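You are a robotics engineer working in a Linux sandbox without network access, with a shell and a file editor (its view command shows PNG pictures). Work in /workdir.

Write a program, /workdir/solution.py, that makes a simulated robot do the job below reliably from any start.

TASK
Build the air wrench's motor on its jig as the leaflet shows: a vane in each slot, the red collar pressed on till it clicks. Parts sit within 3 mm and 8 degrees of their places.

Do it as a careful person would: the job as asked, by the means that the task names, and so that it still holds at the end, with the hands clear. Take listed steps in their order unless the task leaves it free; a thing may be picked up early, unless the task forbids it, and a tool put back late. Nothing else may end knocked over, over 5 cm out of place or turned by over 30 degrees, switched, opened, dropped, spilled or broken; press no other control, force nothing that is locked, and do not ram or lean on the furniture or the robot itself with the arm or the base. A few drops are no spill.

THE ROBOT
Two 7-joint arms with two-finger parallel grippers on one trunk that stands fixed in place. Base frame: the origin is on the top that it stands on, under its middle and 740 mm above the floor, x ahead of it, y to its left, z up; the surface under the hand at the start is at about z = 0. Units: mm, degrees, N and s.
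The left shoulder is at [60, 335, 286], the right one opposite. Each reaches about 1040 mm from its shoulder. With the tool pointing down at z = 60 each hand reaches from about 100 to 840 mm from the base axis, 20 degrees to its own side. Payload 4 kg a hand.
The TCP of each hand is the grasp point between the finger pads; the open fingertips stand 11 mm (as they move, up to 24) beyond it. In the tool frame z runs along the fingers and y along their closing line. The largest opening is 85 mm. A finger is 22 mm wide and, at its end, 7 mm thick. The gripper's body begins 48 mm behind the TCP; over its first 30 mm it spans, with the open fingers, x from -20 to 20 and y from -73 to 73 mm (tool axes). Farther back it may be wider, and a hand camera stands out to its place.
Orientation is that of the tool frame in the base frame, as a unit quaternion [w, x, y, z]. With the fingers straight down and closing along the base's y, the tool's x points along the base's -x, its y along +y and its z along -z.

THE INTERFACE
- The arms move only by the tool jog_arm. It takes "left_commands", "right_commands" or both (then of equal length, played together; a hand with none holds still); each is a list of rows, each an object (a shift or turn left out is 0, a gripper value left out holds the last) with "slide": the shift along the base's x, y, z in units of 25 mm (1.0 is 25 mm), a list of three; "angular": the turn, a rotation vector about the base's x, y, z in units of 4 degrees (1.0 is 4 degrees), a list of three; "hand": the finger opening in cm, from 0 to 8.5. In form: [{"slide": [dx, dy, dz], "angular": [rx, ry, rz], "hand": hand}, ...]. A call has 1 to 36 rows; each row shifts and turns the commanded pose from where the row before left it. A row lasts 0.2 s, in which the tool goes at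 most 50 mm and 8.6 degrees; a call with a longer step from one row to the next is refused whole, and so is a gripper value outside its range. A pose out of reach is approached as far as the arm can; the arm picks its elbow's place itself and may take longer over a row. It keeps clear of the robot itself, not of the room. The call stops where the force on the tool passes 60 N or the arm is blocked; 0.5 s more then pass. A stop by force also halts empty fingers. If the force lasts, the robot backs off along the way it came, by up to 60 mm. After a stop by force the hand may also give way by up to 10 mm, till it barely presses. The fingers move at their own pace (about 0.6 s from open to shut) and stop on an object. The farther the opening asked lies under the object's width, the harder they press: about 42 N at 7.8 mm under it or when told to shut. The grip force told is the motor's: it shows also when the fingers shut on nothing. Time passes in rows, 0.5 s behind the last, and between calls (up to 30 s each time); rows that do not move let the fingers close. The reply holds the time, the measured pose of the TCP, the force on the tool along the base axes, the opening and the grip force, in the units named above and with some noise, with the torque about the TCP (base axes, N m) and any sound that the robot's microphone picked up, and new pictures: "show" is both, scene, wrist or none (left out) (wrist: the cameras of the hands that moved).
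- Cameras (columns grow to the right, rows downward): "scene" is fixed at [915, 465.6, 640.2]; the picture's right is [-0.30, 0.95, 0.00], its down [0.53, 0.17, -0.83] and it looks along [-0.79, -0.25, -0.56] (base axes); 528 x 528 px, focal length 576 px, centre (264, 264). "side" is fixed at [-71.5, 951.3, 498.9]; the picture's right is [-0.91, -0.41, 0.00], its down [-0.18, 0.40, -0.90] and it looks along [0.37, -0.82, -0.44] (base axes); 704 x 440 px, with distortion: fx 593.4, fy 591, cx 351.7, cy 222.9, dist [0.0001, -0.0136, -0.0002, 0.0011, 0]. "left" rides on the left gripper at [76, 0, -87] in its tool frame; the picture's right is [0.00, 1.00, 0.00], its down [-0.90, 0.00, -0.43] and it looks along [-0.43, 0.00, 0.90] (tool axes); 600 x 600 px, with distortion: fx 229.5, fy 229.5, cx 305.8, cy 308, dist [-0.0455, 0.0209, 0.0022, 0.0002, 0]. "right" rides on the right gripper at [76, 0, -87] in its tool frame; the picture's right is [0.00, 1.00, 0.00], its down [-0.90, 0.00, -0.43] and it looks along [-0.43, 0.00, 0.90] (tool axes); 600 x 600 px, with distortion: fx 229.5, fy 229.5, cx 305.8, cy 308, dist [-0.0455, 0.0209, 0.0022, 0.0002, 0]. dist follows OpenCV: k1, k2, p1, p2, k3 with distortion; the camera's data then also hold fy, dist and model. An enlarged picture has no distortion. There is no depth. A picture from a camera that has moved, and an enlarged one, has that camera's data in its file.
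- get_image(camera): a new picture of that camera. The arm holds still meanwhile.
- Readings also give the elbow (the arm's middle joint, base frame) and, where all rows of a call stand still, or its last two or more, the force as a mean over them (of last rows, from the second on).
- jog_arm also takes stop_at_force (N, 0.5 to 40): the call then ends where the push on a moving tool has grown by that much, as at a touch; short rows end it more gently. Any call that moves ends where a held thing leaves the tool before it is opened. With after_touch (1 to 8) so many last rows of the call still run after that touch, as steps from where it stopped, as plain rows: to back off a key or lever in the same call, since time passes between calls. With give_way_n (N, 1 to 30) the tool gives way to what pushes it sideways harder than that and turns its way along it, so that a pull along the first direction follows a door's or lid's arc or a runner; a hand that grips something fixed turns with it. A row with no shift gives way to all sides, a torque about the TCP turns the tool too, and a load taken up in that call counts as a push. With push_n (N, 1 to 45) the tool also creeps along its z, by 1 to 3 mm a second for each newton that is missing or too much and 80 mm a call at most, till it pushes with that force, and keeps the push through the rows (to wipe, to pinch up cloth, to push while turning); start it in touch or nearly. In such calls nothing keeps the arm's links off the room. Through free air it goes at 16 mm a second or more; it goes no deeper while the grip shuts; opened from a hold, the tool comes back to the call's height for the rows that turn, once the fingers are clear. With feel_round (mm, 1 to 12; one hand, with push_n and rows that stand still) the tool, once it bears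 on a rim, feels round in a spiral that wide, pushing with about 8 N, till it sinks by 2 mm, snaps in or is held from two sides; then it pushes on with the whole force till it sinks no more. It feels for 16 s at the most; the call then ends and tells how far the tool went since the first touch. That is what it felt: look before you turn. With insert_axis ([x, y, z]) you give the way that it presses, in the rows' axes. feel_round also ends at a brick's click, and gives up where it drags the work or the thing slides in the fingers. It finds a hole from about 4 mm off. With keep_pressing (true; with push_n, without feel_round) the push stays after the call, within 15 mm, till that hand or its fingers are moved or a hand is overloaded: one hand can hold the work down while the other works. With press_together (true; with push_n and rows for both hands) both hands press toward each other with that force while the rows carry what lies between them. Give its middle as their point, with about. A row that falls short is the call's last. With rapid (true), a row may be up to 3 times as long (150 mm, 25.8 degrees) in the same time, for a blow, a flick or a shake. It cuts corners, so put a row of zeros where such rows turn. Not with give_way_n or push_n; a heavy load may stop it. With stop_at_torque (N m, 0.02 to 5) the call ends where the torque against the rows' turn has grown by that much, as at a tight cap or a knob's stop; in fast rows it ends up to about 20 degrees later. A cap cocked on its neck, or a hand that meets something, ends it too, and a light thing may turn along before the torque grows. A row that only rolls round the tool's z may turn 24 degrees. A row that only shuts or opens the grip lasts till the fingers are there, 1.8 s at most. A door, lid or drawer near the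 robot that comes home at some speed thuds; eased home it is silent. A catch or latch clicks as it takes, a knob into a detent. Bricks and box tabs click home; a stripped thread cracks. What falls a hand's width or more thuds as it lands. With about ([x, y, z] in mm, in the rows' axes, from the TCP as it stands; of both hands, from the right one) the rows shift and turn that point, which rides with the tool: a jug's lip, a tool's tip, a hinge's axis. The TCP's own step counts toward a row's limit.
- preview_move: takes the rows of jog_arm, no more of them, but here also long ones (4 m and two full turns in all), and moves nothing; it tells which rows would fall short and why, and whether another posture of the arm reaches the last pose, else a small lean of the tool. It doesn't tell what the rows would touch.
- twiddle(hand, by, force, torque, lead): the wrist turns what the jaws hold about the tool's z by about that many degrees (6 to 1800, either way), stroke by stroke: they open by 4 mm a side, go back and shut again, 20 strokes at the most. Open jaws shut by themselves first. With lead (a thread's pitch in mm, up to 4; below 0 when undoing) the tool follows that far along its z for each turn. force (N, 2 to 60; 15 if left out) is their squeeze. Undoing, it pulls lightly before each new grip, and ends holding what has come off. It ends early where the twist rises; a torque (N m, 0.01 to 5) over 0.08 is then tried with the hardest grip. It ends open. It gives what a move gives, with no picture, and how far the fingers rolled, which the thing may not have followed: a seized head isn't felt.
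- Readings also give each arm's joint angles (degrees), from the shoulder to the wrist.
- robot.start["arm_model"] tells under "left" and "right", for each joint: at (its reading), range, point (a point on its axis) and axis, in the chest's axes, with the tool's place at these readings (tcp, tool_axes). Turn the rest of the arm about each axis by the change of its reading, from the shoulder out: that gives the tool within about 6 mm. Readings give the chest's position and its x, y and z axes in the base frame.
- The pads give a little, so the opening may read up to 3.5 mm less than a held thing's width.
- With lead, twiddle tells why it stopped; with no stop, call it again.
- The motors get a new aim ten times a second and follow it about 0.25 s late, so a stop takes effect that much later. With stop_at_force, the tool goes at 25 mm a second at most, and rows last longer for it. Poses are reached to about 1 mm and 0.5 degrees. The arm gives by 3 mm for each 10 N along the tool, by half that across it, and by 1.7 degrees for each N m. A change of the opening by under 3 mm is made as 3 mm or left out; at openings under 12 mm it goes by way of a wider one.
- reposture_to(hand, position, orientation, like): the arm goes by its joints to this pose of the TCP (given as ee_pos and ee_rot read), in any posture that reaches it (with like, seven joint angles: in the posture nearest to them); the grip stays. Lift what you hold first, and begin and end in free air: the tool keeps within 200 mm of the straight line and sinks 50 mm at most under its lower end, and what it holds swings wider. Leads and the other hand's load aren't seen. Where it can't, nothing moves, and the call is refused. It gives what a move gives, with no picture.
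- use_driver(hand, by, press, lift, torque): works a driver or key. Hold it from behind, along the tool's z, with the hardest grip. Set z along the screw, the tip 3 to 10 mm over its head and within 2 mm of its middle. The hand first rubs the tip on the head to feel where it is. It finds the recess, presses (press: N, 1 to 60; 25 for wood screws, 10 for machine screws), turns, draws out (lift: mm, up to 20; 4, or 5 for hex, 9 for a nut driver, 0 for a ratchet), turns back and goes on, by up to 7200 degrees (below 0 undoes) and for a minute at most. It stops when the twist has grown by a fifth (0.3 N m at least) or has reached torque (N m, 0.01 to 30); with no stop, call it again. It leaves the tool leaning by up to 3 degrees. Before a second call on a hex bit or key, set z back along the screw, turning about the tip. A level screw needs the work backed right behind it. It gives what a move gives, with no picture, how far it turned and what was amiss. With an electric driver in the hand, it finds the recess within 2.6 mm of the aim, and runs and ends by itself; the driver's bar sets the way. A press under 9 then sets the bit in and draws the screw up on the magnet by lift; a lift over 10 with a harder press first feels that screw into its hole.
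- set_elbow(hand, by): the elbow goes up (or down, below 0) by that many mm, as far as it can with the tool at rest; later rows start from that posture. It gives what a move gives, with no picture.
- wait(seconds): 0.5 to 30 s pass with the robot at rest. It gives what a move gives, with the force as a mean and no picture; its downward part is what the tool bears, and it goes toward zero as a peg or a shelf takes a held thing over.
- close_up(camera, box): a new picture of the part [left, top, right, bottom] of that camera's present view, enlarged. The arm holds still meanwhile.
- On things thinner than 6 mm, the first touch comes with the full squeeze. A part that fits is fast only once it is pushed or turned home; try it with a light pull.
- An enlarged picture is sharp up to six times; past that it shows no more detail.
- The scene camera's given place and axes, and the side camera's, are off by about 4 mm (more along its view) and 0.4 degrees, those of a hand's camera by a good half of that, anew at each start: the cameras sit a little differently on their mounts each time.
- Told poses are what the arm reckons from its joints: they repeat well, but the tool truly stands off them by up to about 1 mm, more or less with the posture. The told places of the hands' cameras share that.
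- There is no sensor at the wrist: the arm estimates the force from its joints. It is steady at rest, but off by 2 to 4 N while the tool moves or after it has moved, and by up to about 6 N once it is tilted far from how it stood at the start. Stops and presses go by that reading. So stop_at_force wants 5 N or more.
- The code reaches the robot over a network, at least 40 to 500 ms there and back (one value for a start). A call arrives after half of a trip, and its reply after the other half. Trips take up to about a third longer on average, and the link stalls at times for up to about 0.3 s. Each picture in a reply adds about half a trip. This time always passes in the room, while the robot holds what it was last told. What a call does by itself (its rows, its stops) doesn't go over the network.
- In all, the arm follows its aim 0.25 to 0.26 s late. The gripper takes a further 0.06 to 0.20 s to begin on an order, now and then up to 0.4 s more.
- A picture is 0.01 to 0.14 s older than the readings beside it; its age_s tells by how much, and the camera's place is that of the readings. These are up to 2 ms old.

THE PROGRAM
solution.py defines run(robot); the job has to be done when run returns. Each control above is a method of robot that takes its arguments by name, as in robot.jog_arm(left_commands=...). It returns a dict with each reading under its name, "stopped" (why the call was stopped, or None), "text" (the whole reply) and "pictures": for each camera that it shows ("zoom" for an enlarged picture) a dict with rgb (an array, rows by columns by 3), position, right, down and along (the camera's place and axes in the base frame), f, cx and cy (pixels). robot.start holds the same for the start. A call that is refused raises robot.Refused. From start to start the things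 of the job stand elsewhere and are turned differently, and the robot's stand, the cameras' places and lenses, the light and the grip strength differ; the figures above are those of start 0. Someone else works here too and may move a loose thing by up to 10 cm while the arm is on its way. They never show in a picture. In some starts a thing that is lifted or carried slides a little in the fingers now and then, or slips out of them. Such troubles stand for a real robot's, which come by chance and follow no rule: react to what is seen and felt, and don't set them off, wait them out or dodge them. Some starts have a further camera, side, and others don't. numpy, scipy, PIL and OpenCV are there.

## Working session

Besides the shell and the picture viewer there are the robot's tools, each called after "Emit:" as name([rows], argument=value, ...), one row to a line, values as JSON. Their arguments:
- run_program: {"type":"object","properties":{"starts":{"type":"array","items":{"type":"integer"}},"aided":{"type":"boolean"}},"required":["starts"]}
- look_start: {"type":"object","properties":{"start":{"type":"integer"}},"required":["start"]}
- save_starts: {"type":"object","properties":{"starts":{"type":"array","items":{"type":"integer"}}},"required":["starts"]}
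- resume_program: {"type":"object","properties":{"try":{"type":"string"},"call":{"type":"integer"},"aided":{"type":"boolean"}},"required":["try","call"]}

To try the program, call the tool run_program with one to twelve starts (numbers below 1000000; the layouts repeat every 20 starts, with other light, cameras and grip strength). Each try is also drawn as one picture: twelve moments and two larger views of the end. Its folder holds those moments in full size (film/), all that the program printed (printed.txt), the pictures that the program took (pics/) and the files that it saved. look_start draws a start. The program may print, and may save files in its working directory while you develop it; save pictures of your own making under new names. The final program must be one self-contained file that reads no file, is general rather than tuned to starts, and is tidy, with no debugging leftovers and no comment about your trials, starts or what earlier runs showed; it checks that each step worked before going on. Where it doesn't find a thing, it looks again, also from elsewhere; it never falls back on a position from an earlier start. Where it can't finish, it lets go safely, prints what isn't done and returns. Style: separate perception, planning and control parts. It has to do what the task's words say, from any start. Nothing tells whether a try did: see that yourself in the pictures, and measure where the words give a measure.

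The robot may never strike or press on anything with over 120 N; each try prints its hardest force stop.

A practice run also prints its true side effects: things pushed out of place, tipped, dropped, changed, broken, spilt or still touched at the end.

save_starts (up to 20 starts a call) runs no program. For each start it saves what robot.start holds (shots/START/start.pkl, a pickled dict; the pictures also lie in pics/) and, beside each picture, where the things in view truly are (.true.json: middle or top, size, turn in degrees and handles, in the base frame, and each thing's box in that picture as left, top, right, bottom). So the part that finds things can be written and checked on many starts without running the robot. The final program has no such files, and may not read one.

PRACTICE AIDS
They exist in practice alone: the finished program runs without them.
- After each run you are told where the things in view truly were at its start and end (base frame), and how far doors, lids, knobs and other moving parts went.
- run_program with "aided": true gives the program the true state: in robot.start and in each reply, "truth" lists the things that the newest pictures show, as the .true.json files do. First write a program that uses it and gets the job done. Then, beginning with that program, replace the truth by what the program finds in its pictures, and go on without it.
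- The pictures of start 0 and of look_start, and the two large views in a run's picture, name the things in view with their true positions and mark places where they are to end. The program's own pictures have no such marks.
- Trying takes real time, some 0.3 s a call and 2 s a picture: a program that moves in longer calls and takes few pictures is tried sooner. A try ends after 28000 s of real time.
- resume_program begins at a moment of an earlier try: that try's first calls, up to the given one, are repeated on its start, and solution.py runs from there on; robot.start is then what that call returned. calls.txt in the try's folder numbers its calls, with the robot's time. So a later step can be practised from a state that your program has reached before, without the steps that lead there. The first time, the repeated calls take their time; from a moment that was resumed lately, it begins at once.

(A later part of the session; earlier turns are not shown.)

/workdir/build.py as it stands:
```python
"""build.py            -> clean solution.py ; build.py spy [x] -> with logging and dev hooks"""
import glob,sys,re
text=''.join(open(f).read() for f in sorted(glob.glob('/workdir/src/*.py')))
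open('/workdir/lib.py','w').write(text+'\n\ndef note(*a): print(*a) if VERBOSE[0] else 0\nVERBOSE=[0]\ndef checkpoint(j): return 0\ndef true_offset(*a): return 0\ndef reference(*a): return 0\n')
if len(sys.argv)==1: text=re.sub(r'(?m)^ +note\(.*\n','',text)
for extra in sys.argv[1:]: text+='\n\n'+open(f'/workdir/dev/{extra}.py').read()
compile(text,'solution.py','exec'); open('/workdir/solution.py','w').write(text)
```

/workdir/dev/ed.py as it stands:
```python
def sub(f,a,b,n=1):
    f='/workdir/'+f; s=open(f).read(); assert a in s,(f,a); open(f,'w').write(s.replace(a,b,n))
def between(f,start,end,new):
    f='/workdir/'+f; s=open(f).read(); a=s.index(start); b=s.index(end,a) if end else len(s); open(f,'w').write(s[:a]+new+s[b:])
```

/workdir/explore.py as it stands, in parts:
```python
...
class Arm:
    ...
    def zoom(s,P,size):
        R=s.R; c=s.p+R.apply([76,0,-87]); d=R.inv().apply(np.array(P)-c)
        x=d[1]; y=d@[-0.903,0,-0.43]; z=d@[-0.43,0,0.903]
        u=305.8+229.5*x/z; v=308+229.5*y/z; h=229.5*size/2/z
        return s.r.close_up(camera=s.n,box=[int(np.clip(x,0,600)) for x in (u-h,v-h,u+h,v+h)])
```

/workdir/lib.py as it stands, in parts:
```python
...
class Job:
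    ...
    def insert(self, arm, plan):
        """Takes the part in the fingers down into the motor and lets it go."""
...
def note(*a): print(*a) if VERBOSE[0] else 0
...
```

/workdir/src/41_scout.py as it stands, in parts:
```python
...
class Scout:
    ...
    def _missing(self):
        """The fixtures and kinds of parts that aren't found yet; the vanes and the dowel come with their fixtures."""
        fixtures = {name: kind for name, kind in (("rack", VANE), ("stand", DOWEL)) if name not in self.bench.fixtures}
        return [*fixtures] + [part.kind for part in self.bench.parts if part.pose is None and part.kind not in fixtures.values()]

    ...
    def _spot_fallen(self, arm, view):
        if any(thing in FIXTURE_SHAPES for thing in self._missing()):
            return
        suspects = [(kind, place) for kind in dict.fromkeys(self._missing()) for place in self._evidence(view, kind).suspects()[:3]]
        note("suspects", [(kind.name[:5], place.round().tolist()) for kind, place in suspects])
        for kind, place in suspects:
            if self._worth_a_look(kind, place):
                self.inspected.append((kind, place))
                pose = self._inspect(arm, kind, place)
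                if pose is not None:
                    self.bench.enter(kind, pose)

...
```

```bash
cd /workdir && python3 - <<'E'
import sys; sys.path.insert(0,'dev')
from ed import sub
sub('src/41_scout.py','dict.fromkeys(self._missing()) for place','dict.fromkeys(self._missing())\n                    for place')
E
python3 build.py && python3 dev/lint.py
```

```text
undefined set()
2697 lines
```

Emit:
run_program(starts=[200,201,202,203,204,205])

```text
start 200: the program ran to its end; ended at 701 s after 466 calls; force stops 0; side effects: none; picture: runs/080_start200/film.png
truly, at the start (base frame, mm): long dowel middle [365.0, 410.0, 54.0], turned -90.0 degrees; bronze end plate middle [252.0, 486.0, 8.0], turned 124.0 degrees; slotted rotor middle [296.0, 549.0, 40.0], turned -134.0 degrees; motor cylinder middle [403.0, 177.0, 24.0], turned 111.0 degrees; fibre vane middle [250.0, 140.0, 30.0], turned -90.0 degrees; fibre vane middle [250.0, 110.0, 30.0], turned -90.0 degrees; fibre vane middle [250.0, 80.0, 30.0], turned -90.0 degrees; fibre vane middle [250.0, 50.0, 30.0], turned -90.0 degrees; fibre vane middle [250.0, 20.0, 30.0], turned -90.0 degrees; fibre vane middle [250.0, -10.0, 30.0], turned -90.0 degrees; alloy end plate middle [368.0, -44.0, 6.0], turned -114.0 degrees; rotor bearing middle [185.0, 331.0, 4.0], turned -110.0 degrees; snap collar middle [150.0, -83.0, 5.0], turned -5.0 degrees; leaflet middle [575.0, 249.0, 133.0], turned -84.0 degrees
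truly, at the end (base frame, mm): long dowel middle [319.0, 260.0, 60.0], turned -119.0 degrees; bronze end plate middle [295.0, 260.0, 38.0], turned -90.0 degrees; slotted rotor middle [295.0, 260.0, 73.0], turned 150.0 degrees; motor cylinder middle [296.0, 260.0, 66.0], turned -89.0 degrees; fibre vane middle [284.0, 267.0, 67.0], turned -30.0 degrees; fibre vane middle [285.0, 254.0, 67.0], turned 29.0 degrees; fibre vane middle [296.0, 271.0, 67.0], turned -91.0 degrees; fibre vane middle [295.0, 248.0, 67.0], turned -91.0 degrees; fibre vane middle [307.0, 266.0, 67.0], turned 29.0 degrees; fibre vane middle [306.0, 254.0, 67.0], turned -30.0 degrees; alloy end plate middle [295.0, 260.0, 95.0], turned -89.0 degrees; rotor bearing middle [295.0, 260.0, 97.0], turned -138.0 degrees; snap collar middle [295.0, 260.0, 106.0], turned -5.0 degrees
The motor is built.

start 201: the program ran to its end; ended at 685 s after 484 calls; force stops 0; side effects: none; picture: runs/080_start201/film.png
truly, at the start (base frame, mm): long dowel middle [365.0, 310.0, 54.0], turned -90.0 degrees; bronze end plate middle [158.0, 142.0, 8.0], turned 23.0 degrees; slotted rotor middle [206.0, 450.0, 40.0], turned -36.0 degrees; motor cylinder middle [424.0, 164.0, 24.0], turned -157.0 degrees; fibre vane middle [250.0, 40.0, 30.0], turned -90.0 degrees; fibre vane middle [250.0, 10.0, 30.0], turned -90.0 degrees; fibre vane middle [250.0, -20.0, 30.0], turned -90.0 degrees; fibre vane middle [250.0, -50.0, 30.0], turned -90.0 degrees; fibre vane middle [250.0, -80.0, 30.0], turned -90.0 degrees; fibre vane middle [250.0, -110.0, 30.0], turned -90.0 degrees; alloy end plate middle [290.0, -256.0, 6.0], turned 174.0 degrees; rotor bearing middle [369.0, -10.0, 4.0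], turned 85.0 degrees; snap collar middle [97.0, -42.0, 5.0], turned 149.0 degrees; leaflet middle [591.0, 134.0, 133.0], turned -86.0 degrees
truly, at the end (base frame, mm): long dowel middle [318.0, 161.0, 60.0], turned -116.0 degrees; bronze end plate middle [295.0, 160.0, 38.0], turned -89.0 degrees; slotted rotor middle [295.0, 161.0, 73.0], turned -89.0 degrees; motor cylinder middle [295.0, 160.0, 66.0], turned -89.0 degrees; fibre vane middle [284.0, 166.0, 67.0], turned -29.0 degrees; fibre vane middle [284.0, 154.0, 67.0], turned 31.0 degrees; fibre vane middle [294.0, 173.0, 67.0], turned -90.0 degrees; fibre vane middle [295.0, 149.0, 67.0], turned -90.0 degrees; fibre vane middle [305.0, 167.0, 67.0], turned 31.0 degrees; fibre vane middle [306.0, 154.0, 67.0], turned -30.0 degrees; alloy end plate middle [295.0, 161.0, 95.0], turned -90.0 degrees; rotor bearing middle [295.0, 161.0, 97.0], turned 101.0 degrees; snap collar middle [295.0, 161.0, 106.0], turned -166.0 degrees
rotor: the right arm didn't get through: out of reach
cylinder: it isn't where it was
The motor is built.

start 202: the program ran to its end; ended at 768 s after 499 calls; force stops 0; side effects: none; picture: runs/080_start202/film.png
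truly, at the start (base frame, mm): long dowel middle [365.0, 310.0, 54.0], turned -90.0 degrees; bronze end plate middle [131.0, -10.0, 8.0], turned 95.0 degrees; slotted rotor middle [162.0, 379.0, 40.0], turned -31.0 degrees; motor cylinder middle [424.0, 228.0, 24.0], turned -158.0 degrees; fibre vane middle [250.0, 40.0, 30.0], turned -90.0 degrees; fibre vane middle [250.0, 10.0, 30.0], turned -90.0 degrees; fibre vane middle [250.0, -20.0, 30.0], turned -90.0 degrees; fibre vane middle [250.0, -50.0, 30.0], turned -90.0 degrees; fibre vane middle [250.0, -80.0, 30.0], turned -90.0 degrees; fibre vane middle [250.0, -110.0, 30.0], turned -90.0 degrees; alloy end plate middle [402.0, 27.0, 6.0], turned -52.0 degrees; rotor bearing middle [444.0, -176.0, 4.0], turned 177.0 degrees; snap collar middle [310.0, -114.0, 5.0], turned 69.0 degrees; leaflet middle [582.0, 238.0, 133.0], turned -90.0 degrees
truly, at the end (base frame, mm): long dowel middle [318.0, 160.0, 60.0], turned -119.0 degrees; bronze end plate middle [295.0, 160.0, 38.0], turned -90.0 degrees; slotted rotor middle [295.0, 160.0, 73.0], turned -31.0 degrees; motor cylinder middle [295.0, 160.0, 66.0], turned -91.0 degrees; fibre vane middle [285.0, 166.0, 67.0], turned -31.0 degrees; fibre vane middle [284.0, 154.0, 67.0], turned 29.0 degrees; fibre vane middle [295.0, 172.0, 67.0], turned -91.0 degrees; fibre vane middle [295.0, 148.0, 67.0], turned -90.0 degrees; fibre vane middle [305.0, 166.0, 67.0], turned 29.0 degrees; fibre vane middle [306.0, 154.0, 67.0], turned -31.0 degrees; alloy end plate middle [295.0, 160.0, 95.0], turned -92.0 degrees; rotor bearing middle [295.0, 160.0, 97.0], turned -167.0 degrees; snap collar middle [295.0, 160.0, 106.0], turned 70.0 degrees
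cylinder: it isn't where it was
vane: it slipped out of the fingers
vane: it slipped out of the fingers
The motor is built.

start 203: the program ran to its end; ended at 781 s after 460 calls; force stops 0; side effects: none; picture: runs/080_start203/film.png
truly, at the start (base frame, mm): long dowel middle [315.0, 160.0, 54.0], turned -90.0 degrees; bronze end plate middle [369.0, 336.0, 8.0], turned 65.0 degrees; slotted rotor middle [323.0, -38.0, 40.0], turned 93.0 degrees; motor cylinder middle [216.0, 354.0, 24.0], turned 130.0 degrees; fibre vane middle [200.0, -110.0, 30.0], turned -90.0 degrees; fibre vane middle [200.0, -140.0, 30.0], turned -90.0 degrees; fibre vane middle [200.0, -170.0, 30.0], turned -90.0 degrees; fibre vane middle [200.0, -200.0, 30.0], turned -90.0 degrees; fibre vane middle [200.0, -230.0, 30.0], turned -90.0 degrees; fibre vane middle [200.0, -260.0, 30.0], turned -90.0 degrees; alloy end plate middle [325.0, -339.0, 6.0], turned -102.0 degrees; rotor bearing middle [379.0, 89.0, 4.0], turned -138.0 degrees; snap collar middle [34.0, -212.0, 5.0], turned -56.0 degrees; leaflet middle [533.0, -1.0, 133.0], turned -92.0 degrees; tool oil tin middle [607.0, -550.0, 55.0], turned -76.0 degrees
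truly, at the end (base frame, mm): long dowel middle [268.0, 11.0, 60.0], turned -87.0 degrees; bronze end plate middle [245.0, 10.0, 38.0], turned -90.0 degrees; slotted rotor middle [245.0, 10.0, 73.0], turned 91.0 degrees; motor cylinder middle [246.0, 11.0, 66.0], turned -89.0 degrees; fibre vane middle [235.0, 16.0, 67.0], turned -30.0 degrees; fibre vane middle [235.0, 4.0, 67.0], turned -149.0 degrees; fibre vane middle [245.0, 23.0, 67.0], turned -90.0 degrees; fibre vane middle [245.0, -1.0, 67.0], turned -91.0 degrees; fibre vane middle [256.0, 16.0, 67.0], turned 28.0 degrees; fibre vane middle [256.0, 4.0, 67.0], turned -30.0 degrees; alloy end plate middle [245.0, 10.0, 95.0], turned -88.0 degrees; rotor bearing middle [245.0, 10.0, 97.0], turned -107.0 degrees; snap collar middle [245.0, 10.0, 106.0], turned -57.0 degrees
The motor is built.

start 204: the program ran to its end; ended at 726 s after 498 calls; force stops 0; side effects: none; picture: runs/080_start204/film.png
truly, at the start (base frame, mm): long dowel middle [265.0, 260.0, 54.0], turned -90.0 degrees; bronze end plate middle [139.0, 215.0, 8.0], turned -170.0 degrees; slotted rotor middle [322.0, 175.0, 40.0], turned 31.0 degrees; motor cylinder middle [89.0, 123.0, 24.0], turned 168.0 degrees; fibre vane middle [150.0, -10.0, 30.0], turned -90.0 degrees; fibre vane middle [150.0, -40.0, 30.0], turned -90.0 degrees; fibre vane middle [150.0, -70.0, 30.0], turned -90.0 degrees; fibre vane middle [150.0, -100.0, 30.0], turned -90.0 degrees; fibre vane middle [150.0, -130.0, 30.0], turned -90.0 degrees; fibre vane middle [150.0, -160.0, 30.0], turned -90.0 degrees; alloy end plate middle [253.0, 19.0, 6.0], turned -109.0 degrees; rotor bearing middle [243.0, -69.0, 4.0], turned 72.0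 degrees; snap collar middle [261.0, -175.0, 5.0], turned -57.0 degrees; leaflet middle [500.0, 112.0, 133.0], turned -89.0 degrees; tool oil tin middle [557.0, -450.0, 55.0], turned -76.0 degrees
truly, at the end (base frame, mm): long dowel middle [218.0, 110.0, 60.0], turned -92.0 degrees; bronze end plate middle [195.0, 110.0, 38.0], turned -91.0 degrees; slotted rotor middle [195.0, 111.0, 73.0], turned 29.0 degrees; motor cylinder middle [195.0, 110.0, 66.0], turned -92.0 degrees; fibre vane middle [185.0, 116.0, 67.0], turned -33.0 degrees; fibre vane middle [184.0, 104.0, 67.0], turned 29.0 degrees; fibre vane middle [195.0, 122.0, 67.0], turned -90.0 degrees; fibre vane middle [195.0, 98.0, 67.0], turned -90.0 degrees; fibre vane middle [205.0, 116.0, 67.0], turned 28.0 degrees; fibre vane middle [205.0, 104.0, 67.0], turned 152.0 degrees; alloy end plate middle [195.0, 111.0, 95.0], turned -94.0 degrees; rotor bearing middle [195.0, 111.0, 97.0], turned 71.0 degrees; snap collar middle [195.0, 111.0, 106.0], turned -57.0 degrees
bronze end plate: the right arm has no way there
vane: it slipped out of the fingers
collar: it isn't where it was
The motor is built.

start 205: the program ran to its end; ended at 713 s after 465 calls; force stops 0; side effects: none; picture: runs/080_start205/film.png
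truly, at the start (base frame, mm): long dowel middle [315.0, 160.0, 54.0], turned -90.0 degrees; bronze end plate middle [258.0, 357.0, 8.0], turned -172.0 degrees; slotted rotor middle [387.0, 203.0, 40.0], turned -40.0 degrees; motor cylinder middle [134.0, 230.0, 24.0], turned 166.0 degrees; fibre vane middle [200.0, -110.0, 30.0], turned -90.0 degrees; fibre vane middle [200.0, -140.0, 30.0], turned -90.0 degrees; fibre vane middle [200.0, -170.0, 30.0], turned -90.0 degrees; fibre vane middle [200.0, -200.0, 30.0], turned -90.0 degrees; fibre vane middle [200.0, -230.0, 30.0], turned -90.0 degrees; fibre vane middle [200.0, -260.0, 30.0], turned -90.0 degrees; alloy end plate middle [473.0, -241.0, 6.0], turned -54.0 degrees; rotor bearing middle [381.0, -131.0, 4.0], turned -95.0 degrees; snap collar middle [274.0, -111.0, 5.0], turned 42.0 degrees; leaflet middle [532.0, 98.0, 133.0], turned -90.0 degrees; tool oil tin middle [607.0, -550.0, 55.0], turned -76.0 degrees
truly, at the end (base frame, mm): long dowel middle [268.0, 10.0, 60.0], turned -89.0 degrees; bronze end plate middle [245.0, 10.0, 38.0], turned -91.0 degrees; slotted rotor middle [244.0, 10.0, 73.0], turned -89.0 degrees; motor cylinder middle [245.0, 10.0, 66.0], turned -89.0 degrees; fibre vane middle [234.0, 16.0, 67.0], turned -30.0 degrees; fibre vane middle [234.0, 4.0, 67.0], turned -150.0 degrees; fibre vane middle [244.0, 23.0, 67.0], turned -90.0 degrees; fibre vane middle [244.0, -1.0, 67.0], turned -92.0 degrees; fibre vane middle [255.0, 16.0, 67.0], turned 30.0 degrees; fibre vane middle [255.0, 4.0, 67.0], turned -30.0 degrees; alloy end plate middle [245.0, 10.0, 95.0], turned -89.0 degrees; rotor bearing middle [244.0, 10.0, 97.0], turned -77.0 degrees; snap collar middle [244.0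, 10.0, 106.0], turned 57.0 degrees
The motor is built.
```

```bash
cd /workdir; md5sum solution.py; cp solution.py /workdir/dev/solution_080.py; ls runs | tail -8; grep -c "note(" solution.py; grep -h -i "snap\|click" runs/080_start20*/calls.txt | cut -c1-160 | head -12
```

```text
d5df3e3f5513240a7bb2ee846096e682  solution.py
078_start198
079_start177
080_start200
080_start201
080_start202
080_start203
080_start204
080_start205
0
```

View /workdir/runs/080_start202/film.png

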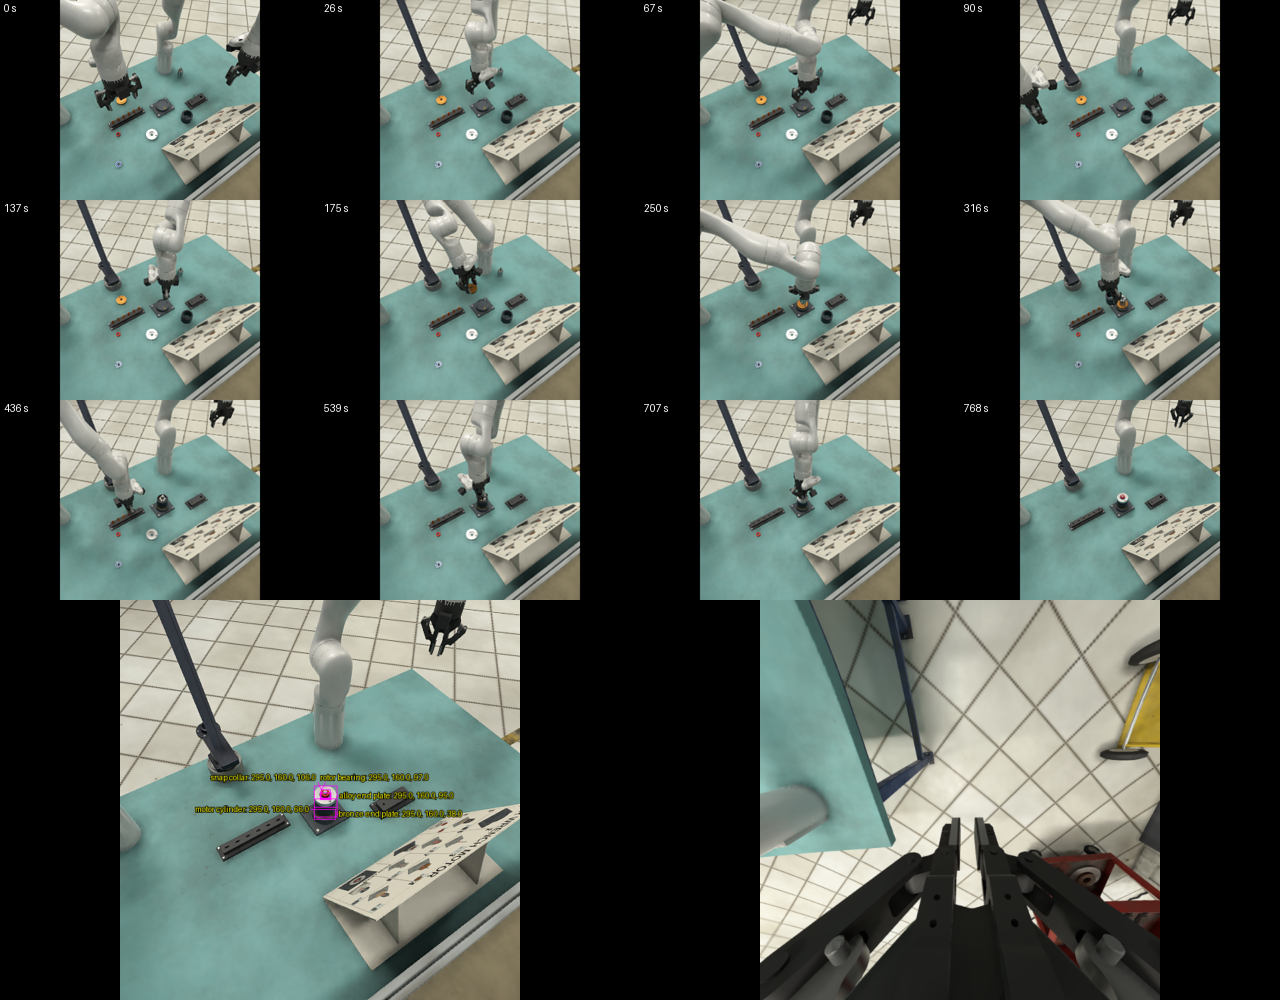

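Emit:
run_program(starts=[206,207,208,209,210,211])

```text
start 206: the program ran to its end; ended at 654 s after 486 calls; force stops 0; side effects: none; picture: runs/081_start206/film.png
truly, at the start (base frame, mm): long dowel middle [315.0, 160.0, 54.0], turned -90.0 degrees; bronze end plate middle [298.0, 100.0, 8.0], turned 49.0 degrees; slotted rotor middle [380.0, 134.0, 40.0], turned -39.0 degrees; motor cylinder middle [138.0, 108.0, 24.0], turned -171.0 degrees; fibre vane middle [200.0, -110.0, 30.0], turned -90.0 degrees; fibre vane middle [200.0, -140.0, 30.0], turned -90.0 degrees; fibre vane middle [200.0, -170.0, 30.0], turned -90.0 degrees; fibre vane middle [200.0, -200.0, 30.0], turned -90.0 degrees; fibre vane middle [200.0, -230.0, 30.0], turned -90.0 degrees; fibre vane middle [200.0, -260.0, 30.0], turned -90.0 degrees; alloy end plate middle [261.0, -340.0, 6.0], turned -168.0 degrees; rotor bearing middle [338.0, -6.0, 4.0], turned 123.0 degrees; snap collar middle [394.0, -128.0, 5.0], turned -4.0 degrees; leaflet middle [522.0, 49.0, 133.0], turned -90.0 degrees
truly, at the end (base frame, mm): long dowel middle [269.0, 10.0, 60.0], turned -87.0 degrees; bronze end plate middle [245.0, 10.0, 38.0], turned -89.0 degrees; slotted rotor middle [245.0, 10.0, 73.0], turned -30.0 degrees; motor cylinder middle [246.0, 10.0, 66.0], turned -89.0 degrees; fibre vane middle [235.0, 16.0, 67.0], turned -30.0 degrees; fibre vane middle [235.0, 4.0, 67.0], turned -148.0 degrees; fibre vane middle [245.0, -2.0, 67.0], turned -89.0 degrees; fibre vane middle [256.0, 16.0, 67.0], turned 32.0 degrees; fibre vane middle [256.0, 4.0, 67.0], turned -29.0 degrees; alloy end plate middle [245.0, 11.0, 95.0], turned -90.0 degrees; rotor bearing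 middle [245.0, 10.0, 97.0], turned 107.0 degrees; snap collar middle [245.0, 10.0, 106.0], turned -4.0 degrees
bronze end plate: it didn't go in
cylinder: it isn't where it was
The motor is built.

start 207: the program ran to its end; ended at 686 s after 471 calls; force stops 0; side effects: none; picture: runs/081_start207/film.png
truly, at the start (base frame, mm): long dowel middle [365.0, 310.0, 54.0], turned -90.0 degrees; bronze end plate middle [214.0, 377.0, 8.0], turned -30.0 degrees; slotted rotor middle [167.0, 187.0, 40.0], turned -104.0 degrees; motor cylinder middle [413.0, 198.0, 24.0], turned 105.0 degrees; fibre vane middle [250.0, 40.0, 30.0], turned -90.0 degrees; fibre vane middle [250.0, 10.0, 30.0], turned -90.0 degrees; fibre vane middle [250.0, -20.0, 30.0], turned -90.0 degrees; fibre vane middle [250.0, -50.0, 30.0], turned -90.0 degrees; fibre vane middle [250.0, -80.0, 30.0], turned -90.0 degrees; fibre vane middle [250.0, -110.0, 30.0], turned -90.0 degrees; alloy end plate middle [367.0, -14.0, 6.0], turned -75.0 degrees; rotor bearing middle [186.0, 259.0, 4.0], turned -154.0 degrees; snap collar middle [326.0, 59.0, 5.0], turned 150.0 degrees; leaflet middle [589.0, 138.0, 133.0], turned -91.0 degrees
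truly, at the end (base frame, mm): long dowel middle [318.0, 160.0, 60.0], turned -120.0 degrees; bronze end plate middle [295.0, 160.0, 38.0], turned -90.0 degrees; slotted rotor middle [296.0, 160.0, 73.0], turned -91.0 degrees; motor cylinder middle [296.0, 160.0, 66.0], turned -89.0 degrees; fibre vane middle [286.0, 166.0, 67.0], turned -31.0 degrees; fibre vane middle [285.0, 154.0, 67.0], turned 29.0 degrees; fibre vane middle [296.0, 172.0, 67.0], turned -95.0 degrees; fibre vane middle [295.0, 148.0, 67.0], turned -91.0 degrees; fibre vane middle [307.0, 166.0, 67.0], turned 31.0 degrees; fibre vane middle [306.0, 153.0, 67.0], turned -31.0 degrees; alloy end plate middle [296.0, 159.0, 95.0], turned -88.0 degrees; rotor bearing middle [296.0, 159.0, 97.0], turned -168.0 degrees; snap collar middle [296.0, 160.0, 106.0], turned -180.0 degrees
The motor is built.

start 208: the program ran to its end; ended at 962 s after 586 calls; force stops 0; side effects: none; picture: runs/081_start208/film.png
truly, at the start (base frame, mm): long dowel middle [365.0, 410.0, 54.0], turned -90.0 degrees; bronze end plate middle [71.0, 474.0, 8.0], turned -74.0 degrees; slotted rotor middle [382.0, 305.0, 40.0], turned -46.0 degrees; motor cylinder middle [333.0, 594.0, 24.0], turned 135.0 degrees; fibre vane middle [250.0, 140.0, 30.0], turned -90.0 degrees; fibre vane middle [250.0, 110.0, 30.0], turned -90.0 degrees; fibre vane middle [250.0, 80.0, 30.0], turned -90.0 degrees; fibre vane middle [250.0, 50.0, 30.0], turned -90.0 degrees; fibre vane middle [250.0, 20.0, 30.0], turned -90.0 degrees; fibre vane middle [250.0, -10.0, 30.0], turned -90.0 degrees; alloy end plate middle [438.0, -97.0, 6.0], turned 179.0 degrees; rotor bearing middle [209.0, 362.0, 4.0],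 turned -159.0 degrees; snap collar middle [310.0, -48.0, 5.0], turned -127.0 degrees; leaflet middle [534.0, 342.0, 133.0], turned -86.0 degrees
truly, at the end (base frame, mm): long dowel middle [318.0, 260.0, 60.0], turned -120.0 degrees; bronze end plate middle [295.0, 260.0, 38.0], turned -89.0 degrees; slotted rotor middle [295.0, 260.0, 73.0], turned -149.0 degrees; motor cylinder middle [295.0, 260.0, 66.0], turned -89.0 degrees; fibre vane middle [285.0, 266.0, 67.0], turned -30.0 degrees; fibre vane middle [285.0, 255.0, 67.0], turned 29.0 degrees; fibre vane middle [295.0, 273.0, 67.0], turned -91.0 degrees; fibre vane middle [295.0, 249.0, 67.0], turned -89.0 degrees; fibre vane middle [306.0, 267.0, 67.0], turned 30.0 degrees; fibre vane middle [305.0, 254.0, 67.0], turned -30.0 degrees; alloy end plate middle [295.0, 260.0, 95.0], turned -89.0 degrees; rotor bearing middle [295.0, 260.0, 97.0], turned -174.0 degrees; snap collar middle [295.0, 260.0, 106.0], turned -111.0 degrees
rotor: it slipped out of the fingers
rotor: it is turned another way
vane: it slipped out of the fingers
alloy end plate: it isn't where it was
alloy end plate: it slipped out of the fingers
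The motor is built.

start 209: the program ran to its end; ended at 769 s after 461 calls; force stops 0; side effects: none; picture: runs/081_start209/film.png
truly, at the start (base frame, mm): long dowel middle [315.0, 160.0, 54.0], turned -90.0 degrees; bronze end plate middle [122.0, -24.0, 8.0], turned -162.0 degrees; slotted rotor middle [322.0, -181.0, 40.0], turned -100.0 degrees; motor cylinder middle [141.0, 197.0, 24.0], turned 8.0 degrees; fibre vane middle [200.0, -110.0, 30.0], turned -90.0 degrees; fibre vane middle [200.0, -140.0, 30.0], turned -90.0 degrees; fibre vane middle [200.0, -170.0, 30.0], turned -90.0 degrees; fibre vane middle [200.0, -200.0, 30.0], turned -90.0 degrees; fibre vane middle [200.0, -230.0, 30.0], turned -90.0 degrees; fibre vane middle [200.0, -260.0, 30.0], turned -90.0 degrees; alloy end plate middle [133.0, -186.0, 6.0], turned -38.0 degrees; rotor bearing middle [317.0, 95.0, 4.0], turned 43.0 degrees; snap collar middle [337.0, -198.0, 5.0], turned 49.0 degrees; leaflet middle [550.0, 23.0, 133.0], turned -91.0 degrees
truly, at the end (base frame, mm): long dowel middle [268.0, 10.0, 60.0], turned -87.0 degrees; bronze end plate middle [245.0, 10.0, 38.0], turned -91.0 degrees; slotted rotor middle [245.0, 11.0, 73.0], turned -91.0 degrees; motor cylinder middle [246.0, 10.0, 66.0], turned -91.0 degrees; fibre vane middle [235.0, 17.0, 67.0], turned -29.0 degrees; fibre vane middle [236.0, 5.0, 67.0], turned -150.0 degrees; fibre vane middle [256.0, 5.0, 67.0], turned -31.0 degrees; alloy end plate middle [245.0, 11.0, 95.0], turned -92.0 degrees; rotor bearing middle [245.0, 11.0, 97.0], turned -2.0 degrees; snap collar middle [245.0, 11.0, 106.0], turned 49.0 degrees
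The motor is built.

start 210: the program ran to its end; ended at 709 s after 463 calls; force stops 0; side effects: none; picture: runs/081_start210/film.png
truly, at the start (base frame, mm): long dowel middle [365.0, 310.0, 54.0], turned -90.0 degrees; bronze end plate middle [179.0, 251.0, 8.0], turned 120.0 degrees; slotted rotor middle [296.0, 421.0, 40.0], turned -145.0 degrees; motor cylinder middle [348.0, 254.0, 24.0], turned -55.0 degrees; fibre vane middle [250.0, 40.0, 30.0], turned -90.0 degrees; fibre vane middle [250.0, 10.0, 30.0], turned -90.0 degrees; fibre vane middle [250.0, -20.0, 30.0], turned -90.0 degrees; fibre vane middle [250.0, -50.0, 30.0], turned -90.0 degrees; fibre vane middle [250.0, -80.0, 30.0], turned -90.0 degrees; fibre vane middle [250.0, -110.0, 30.0], turned -90.0 degrees; alloy end plate middle [308.0, -226.0, 6.0], turned -60.0 degrees; rotor bearing middle [82.0, -83.0, 4.0], turned -100.0 degrees; snap collar middle [405.0, 161.0, 5.0], turned -160.0 degrees; leaflet middle [574.0, 128.0, 133.0], turned -95.0 degrees
truly, at the end (base frame, mm): long dowel middle [318.0, 161.0, 60.0], turned -120.0 degrees; bronze end plate middle [295.0, 160.0, 38.0], turned -90.0 degrees; slotted rotor middle [295.0, 160.0, 73.0], turned 150.0 degrees; motor cylinder middle [296.0, 160.0, 66.0], turned -89.0 degrees; fibre vane middle [285.0, 166.0, 67.0], turned -31.0 degrees; fibre vane middle [285.0, 155.0, 67.0], turned 33.0 degrees; fibre vane middle [295.0, 172.0, 67.0], turned -90.0 degrees; fibre vane middle [295.0, 148.0, 67.0], turned -91.0 degrees; fibre vane middle [305.0, 166.0, 67.0], turned 30.0 degrees; fibre vane middle [306.0, 154.0, 67.0], turned -30.0 degrees; alloy end plate middle [295.0, 161.0, 95.0], turned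 -89.0 degrees; rotor bearing middle [295.0, 161.0, 97.0], turned -55.0 degrees; snap collar middle [295.0, 160.0, 106.0], turned -160.0 degrees
cylinder: can't see how it sits in the fingers
The motor is built.

start 211: the program ran to its end; ended at 1012 s after 631 calls; force stops 0; side effects: none; picture: runs/081_start211/film.png
truly, at the start (base frame, mm): long dowel middle [365.0, 310.0, 54.0], turned -90.0 degrees; bronze end plate middle [146.0, 410.0, 8.0], turned -166.0 degrees; slotted rotor middle [291.0, 263.0, 40.0], turned 126.0 degrees; motor cylinder middle [429.0, 180.0, 24.0], turned 92.0 degrees; fibre vane middle [250.0, 40.0, 30.0], turned -90.0 degrees; fibre vane middle [250.0, 10.0, 30.0], turned -90.0 degrees; fibre vane middle [250.0, -20.0, 30.0], turned -90.0 degrees; fibre vane middle [250.0, -50.0, 30.0], turned -90.0 degrees; fibre vane middle [250.0, -80.0, 30.0], turned -90.0 degrees; fibre vane middle [250.0, -110.0, 30.0], turned -90.0 degrees; alloy end plate middle [390.0, 59.0, 6.0], turned -171.0 degrees; rotor bearing middle [174.0, -80.0, 4.0], turned 42.0 degrees; snap collar middle [245.0, -215.0, 5.0], turned -98.0 degrees; leaflet middle [585.0, 174.0, 133.0], turned -90.0 degrees; tool oil tin middle [657.0, -400.0, 55.0], turned -76.0 degrees
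truly, at the end (base frame, mm): long dowel middle [318.0, 159.0, 60.0], turned -120.0 degrees; bronze end plate middle [295.0, 160.0, 38.0], turned -90.0 degrees; slotted rotor middle [295.0, 160.0, 73.0], turned 89.0 degrees; motor cylinder middle [295.0, 160.0, 66.0], turned -91.0 degrees; fibre vane middle [285.0, 166.0, 67.0], turned -30.0 degrees; fibre vane middle [284.0, 153.0, 67.0], turned 33.0 degrees; fibre vane middle [295.0, 171.0, 67.0], turned -90.0 degrees; fibre vane middle [295.0, 148.0, 67.0], turned -91.0 degrees; fibre vane middle [305.0, 165.0, 67.0], turned 30.0 degrees; fibre vane middle [306.0, 153.0, 67.0], turned -30.0 degrees; alloy end plate middle [295.0, 160.0, 95.0], turned -91.0 degrees; rotor bearing middle [295.0, 160.0, 97.0], turned 86.0 degrees; snap collar middle [295.0, 160.0, 106.0], turned -69.0 degrees
vane: it slipped out of the fingers
vane: it slipped out of the fingers
vane: it isn't where it was
The motor is built.
```

```bash
cd /workdir; cat > dev/six.py <<'E'
"""six.py out RUN...: for each run the latest zoom picture with the most separate orange blobs (the filled rotor)"""
import sys,glob,cv2,json,numpy as np
tiles=[]
for r in sys.argv[2:]:
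    fs=sorted(glob.glob(f'/workdir/runs/{r}/pics/*zoom.png')); best=[]
    for i,f in enumerate(fs[len(fs)//2:]):
        im=cv2.imread(f); b=cv2.GaussianBlur(im,(0,0),2).astype(float)+5
        m=((b[...,2]/b[...,1]>1.35)&(b[...,1]/b[...,0]>1.2)&(b[...,2]>60)).astype(np.uint8)
        n,_,st,_=cv2.connectedComponentsWithStats(m); best.append((min(6,int((st[1:,4]>150).sum())),i,f))
    k,_,f=max(best); print(r,k,f); t=cv2.resize(cv2.imread(f),(480,480)); cv2.putText(t,r,(5,20),0,.6,(0,255,255),2); tiles.append(t)
cv2.imwrite(sys.argv[1],np.hstack(tiles))
E
python3 dev/six.py v/a.png 081_start206 081_start209
```

```text
081_start206 6 /workdir/runs/081_start206/pics/437_zoom.png
081_start209 6 /workdir/runs/081_start209/pics/416_zoom.png
```

View /workdir/v/a.png

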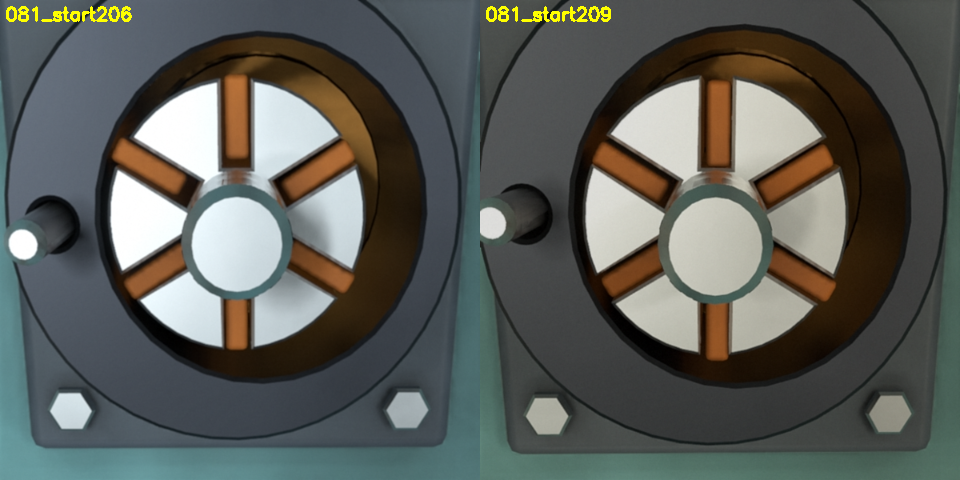

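Emit:
run_program(starts=[212,213,214,215])

```text
start 212: the program ran to its end; ended at 736 s after 472 calls; force stops 0; side effects: none; picture: runs/082_start212/film.png
truly, at the start (base frame, mm): long dowel middle [251.0, -18.0, 54.0], turned -45.0 degrees; bronze end plate middle [352.0, -46.0, 8.0], turned 177.0 degrees; slotted rotor middle [241.0, -148.0, 40.0], turned 45.0 degrees; motor cylinder middle [405.0, -138.0, 24.0], turned -175.0 degrees; fibre vane middle [361.0, -290.0, 30.0], turned -45.0 degrees; fibre vane middle [382.0, -311.0, 30.0], turned -45.0 degrees; fibre vane middle [403.0, -332.0, 30.0], turned -45.0 degrees; fibre vane middle [424.0, -354.0, 30.0], turned -45.0 degrees; fibre vane middle [445.0, -375.0, 30.0], turned -45.0 degrees; fibre vane middle [467.0, -396.0, 30.0], turned -45.0 degrees; alloy end plate middle [348.0, -522.0, 6.0], turned 167.0 degrees; rotor bearing middle [290.0, -268.0, 4.0], turned 132.0 degrees; snap collar middle [300.0, -377.0, 5.0], turned 132.0 degrees; leaflet middle [532.0, 31.0, 133.0], turned -46.0 degrees
truly, at the end (base frame, mm): long dowel middle [324.0, -157.0, 60.0], turned -76.0 degrees; bronze end plate middle [308.0, -173.0, 38.0], turned -45.0 degrees; slotted rotor middle [308.0, -173.0, 73.0], turned 75.0 degrees; motor cylinder middle [308.0, -173.0, 66.0], turned -44.0 degrees; fibre vane middle [297.0, -176.0, 67.0], turned 15.0 degrees; fibre vane middle [304.0, -186.0, 67.0], turned 76.0 degrees; fibre vane middle [300.0, -165.0, 67.0], turned -45.0 degrees; fibre vane middle [317.0, -182.0, 67.0], turned -45.0 degrees; fibre vane middle [311.0, -162.0, 67.0], turned -105.0 degrees; fibre vane middle [319.0, -170.0, 67.0], turned 14.0 degrees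; alloy end plate middle [308.0, -172.0, 95.0], turned -47.0 degrees; rotor bearing middle [308.0, -173.0, 97.0], turned 148.0 degrees; snap collar middle [308.0, -173.0, 106.0], turned 130.0 degrees; leaflet middle [532.0, 31.0, 133.0], turned -46.0 degrees
collar: it isn't where it was
The motor is built.

start 213: the program ran to its end; ended at 801 s after 486 calls; force stops 0; side effects: none; picture: runs/082_start213/film.png
truly, at the start (base frame, mm): long dowel middle [365.0, 310.0, 54.0], turned -90.0 degrees; bronze end plate middle [245.0, 287.0, 8.0], turned -148.0 degrees; slotted rotor middle [231.0, 447.0, 40.0], turned -66.0 degrees; motor cylinder middle [137.0, 92.0, 24.0], turned -59.0 degrees; fibre vane middle [250.0, 40.0, 30.0], turned -90.0 degrees; fibre vane middle [250.0, 10.0, 30.0], turned -90.0 degrees; fibre vane middle [250.0, -20.0, 30.0], turned -90.0 degrees; fibre vane middle [250.0, -50.0, 30.0], turned -90.0 degrees; fibre vane middle [250.0, -80.0, 30.0], turned -90.0 degrees; fibre vane middle [250.0, -110.0, 30.0], turned -90.0 degrees; alloy end plate middle [361.0, -141.0, 6.0], turned 115.0 degrees; rotor bearing middle [389.0, 29.0, 4.0], turned -66.0 degrees; snap collar middle [144.0, 183.0, 5.0], turned 59.0 degrees; leaflet middle [583.0, 63.0, 133.0], turned -91.0 degrees
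truly, at the end (base frame, mm): long dowel middle [318.0, 160.0, 60.0], turned -120.0 degrees; bronze end plate middle [295.0, 160.0, 38.0], turned -89.0 degrees; slotted rotor middle [295.0, 160.0, 73.0], turned -150.0 degrees; motor cylinder middle [296.0, 160.0, 66.0], turned -90.0 degrees; fibre vane middle [285.0, 165.0, 67.0], turned -31.0 degrees; fibre vane middle [285.0, 154.0, 67.0], turned 30.0 degrees; fibre vane middle [295.0, 171.0, 67.0], turned -90.0 degrees; fibre vane middle [295.0, 148.0, 67.0], turned -88.0 degrees; fibre vane middle [306.0, 166.0, 67.0], turned 30.0 degrees; fibre vane middle [305.0, 154.0, 67.0], turned -31.0 degrees; alloy end plate middle [295.0, 160.0, 95.0], turned -90.0 degrees; rotor bearing middle [295.0, 160.0, 97.0], turned -66.0 degrees; snap collar middle [295.0, 160.0, 106.0], turned 44.0 degrees
cylinder: it isn't where it was
The motor is built.

start 214: the program ran to its end; ended at 605 s after 450 calls; force stops 0; side effects: none; picture: runs/082_start214/film.png
truly, at the start (base frame, mm): long dowel middle [315.0, 160.0, 54.0], turned -90.0 degrees; bronze end plate middle [159.0, 164.0, 8.0], turned -140.0 degrees; slotted rotor middle [100.0, 12.0, 40.0], turned -116.0 degrees; motor cylinder middle [361.0, -34.0, 24.0], turned -47.0 degrees; fibre vane middle [200.0, -110.0, 30.0], turned -90.0 degrees; fibre vane middle [200.0, -140.0, 30.0], turned -90.0 degrees; fibre vane middle [200.0, -170.0, 30.0], turned -90.0 degrees; fibre vane middle [200.0, -200.0, 30.0], turned -90.0 degrees; fibre vane middle [200.0, -230.0, 30.0], turned -90.0 degrees; fibre vane middle [200.0, -260.0, 30.0], turned -90.0 degrees; alloy end plate middle [150.0, 54.0, 6.0], turned -96.0 degrees; rotor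 bearing middle [105.0, -214.0, 4.0], turned 165.0 degrees; snap collar middle [383.0, -325.0, 5.0], turned 45.0 degrees; leaflet middle [532.0, -81.0, 133.0], turned -88.0 degrees; tool oil tin middle [607.0, -550.0, 55.0], turned -76.0 degrees; leaflet middle [833.0, -290.0, 133.0], turned 90.0 degrees
truly, at the end (base frame, mm): long dowel middle [268.0, 10.0, 60.0], turned -89.0 degrees; bronze end plate middle [245.0, 10.0, 38.0], turned -89.0 degrees; slotted rotor middle [245.0, 10.0, 73.0], turned -150.0 degrees; motor cylinder middle [246.0, 10.0, 66.0], turned -89.0 degrees; fibre vane middle [235.0, 16.0, 67.0], turned -29.0 degrees; fibre vane middle [235.0, 4.0, 67.0], turned -150.0 degrees; fibre vane middle [245.0, 21.0, 67.0], turned -90.0 degrees; fibre vane middle [245.0, -2.0, 67.0], turned -91.0 degrees; fibre vane middle [255.0, 16.0, 67.0], turned 30.0 degrees; fibre vane middle [256.0, 3.0, 67.0], turned -27.0 degrees; alloy end plate middle [245.0, 10.0, 95.0], turned -89.0 degrees; rotor bearing middle [245.0, 10.0, 97.0], turned 165.0 degrees; snap collar middle [245.0, 10.0, 106.0], turned 104.0 degrees
The motor is built.

start 215: the program ran to its end; ended at 649 s after 466 calls; force stops 0; side effects: none; picture: runs/082_start215/film.png
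truly, at the start (base frame, mm): long dowel middle [315.0, 160.0, 54.0], turned -90.0 degrees; bronze end plate middle [113.0, -119.0, 8.0], turned -99.0 degrees; slotted rotor middle [132.0, 124.0, 40.0], turned 91.0 degrees; motor cylinder middle [225.0, 207.0, 24.0], turned 35.0 degrees; fibre vane middle [200.0, -110.0, 30.0], turned -90.0 degrees; fibre vane middle [200.0, -140.0, 30.0], turned -90.0 degrees; fibre vane middle [200.0, -170.0, 30.0], turned -90.0 degrees; fibre vane middle [200.0, -200.0, 30.0], turned -90.0 degrees; fibre vane middle [200.0, -230.0, 30.0], turned -90.0 degrees; fibre vane middle [200.0, -260.0, 30.0], turned -90.0 degrees; alloy end plate middle [296.0, -208.0, 6.0], turned -114.0 degrees; rotor bearing middle [258.0, -356.0, 4.0], turned -148.0 degrees; snap collar middle [376.0, -297.0, 5.0], turned -23.0 degrees; leaflet middle [475.0, 137.0, 133.0], turned -84.0 degrees; tool oil tin middle [607.0, -550.0, 55.0], turned -76.0 degrees
truly, at the end (base frame, mm): long dowel middle [268.0, 10.0, 60.0], turned -90.0 degrees; bronze end plate middle [245.0, 10.0, 38.0], turned -91.0 degrees; slotted rotor middle [245.0, 10.0, 73.0], turned 90.0 degrees; motor cylinder middle [245.0, 10.0, 66.0], turned -92.0 degrees; fibre vane middle [234.0, 16.0, 67.0], turned -30.0 degrees; fibre vane middle [234.0, 4.0, 67.0], turned -150.0 degrees; fibre vane middle [245.0, 22.0, 67.0], turned -90.0 degrees; fibre vane middle [245.0, -3.0, 67.0], turned -91.0 degrees; fibre vane middle [255.0, 16.0, 67.0], turned 30.0 degrees; fibre vane middle [256.0, 4.0, 67.0], turned -32.0 degrees; alloy end plate middle [245.0, 10.0, 95.0], turned -92.0 degrees; rotor bearing middle [245.0, 10.0, 97.0], turned -73.0 degrees; snap collar middle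 [245.0, 10.0, 106.0], turned -23.0 degrees
The motor is built.
```

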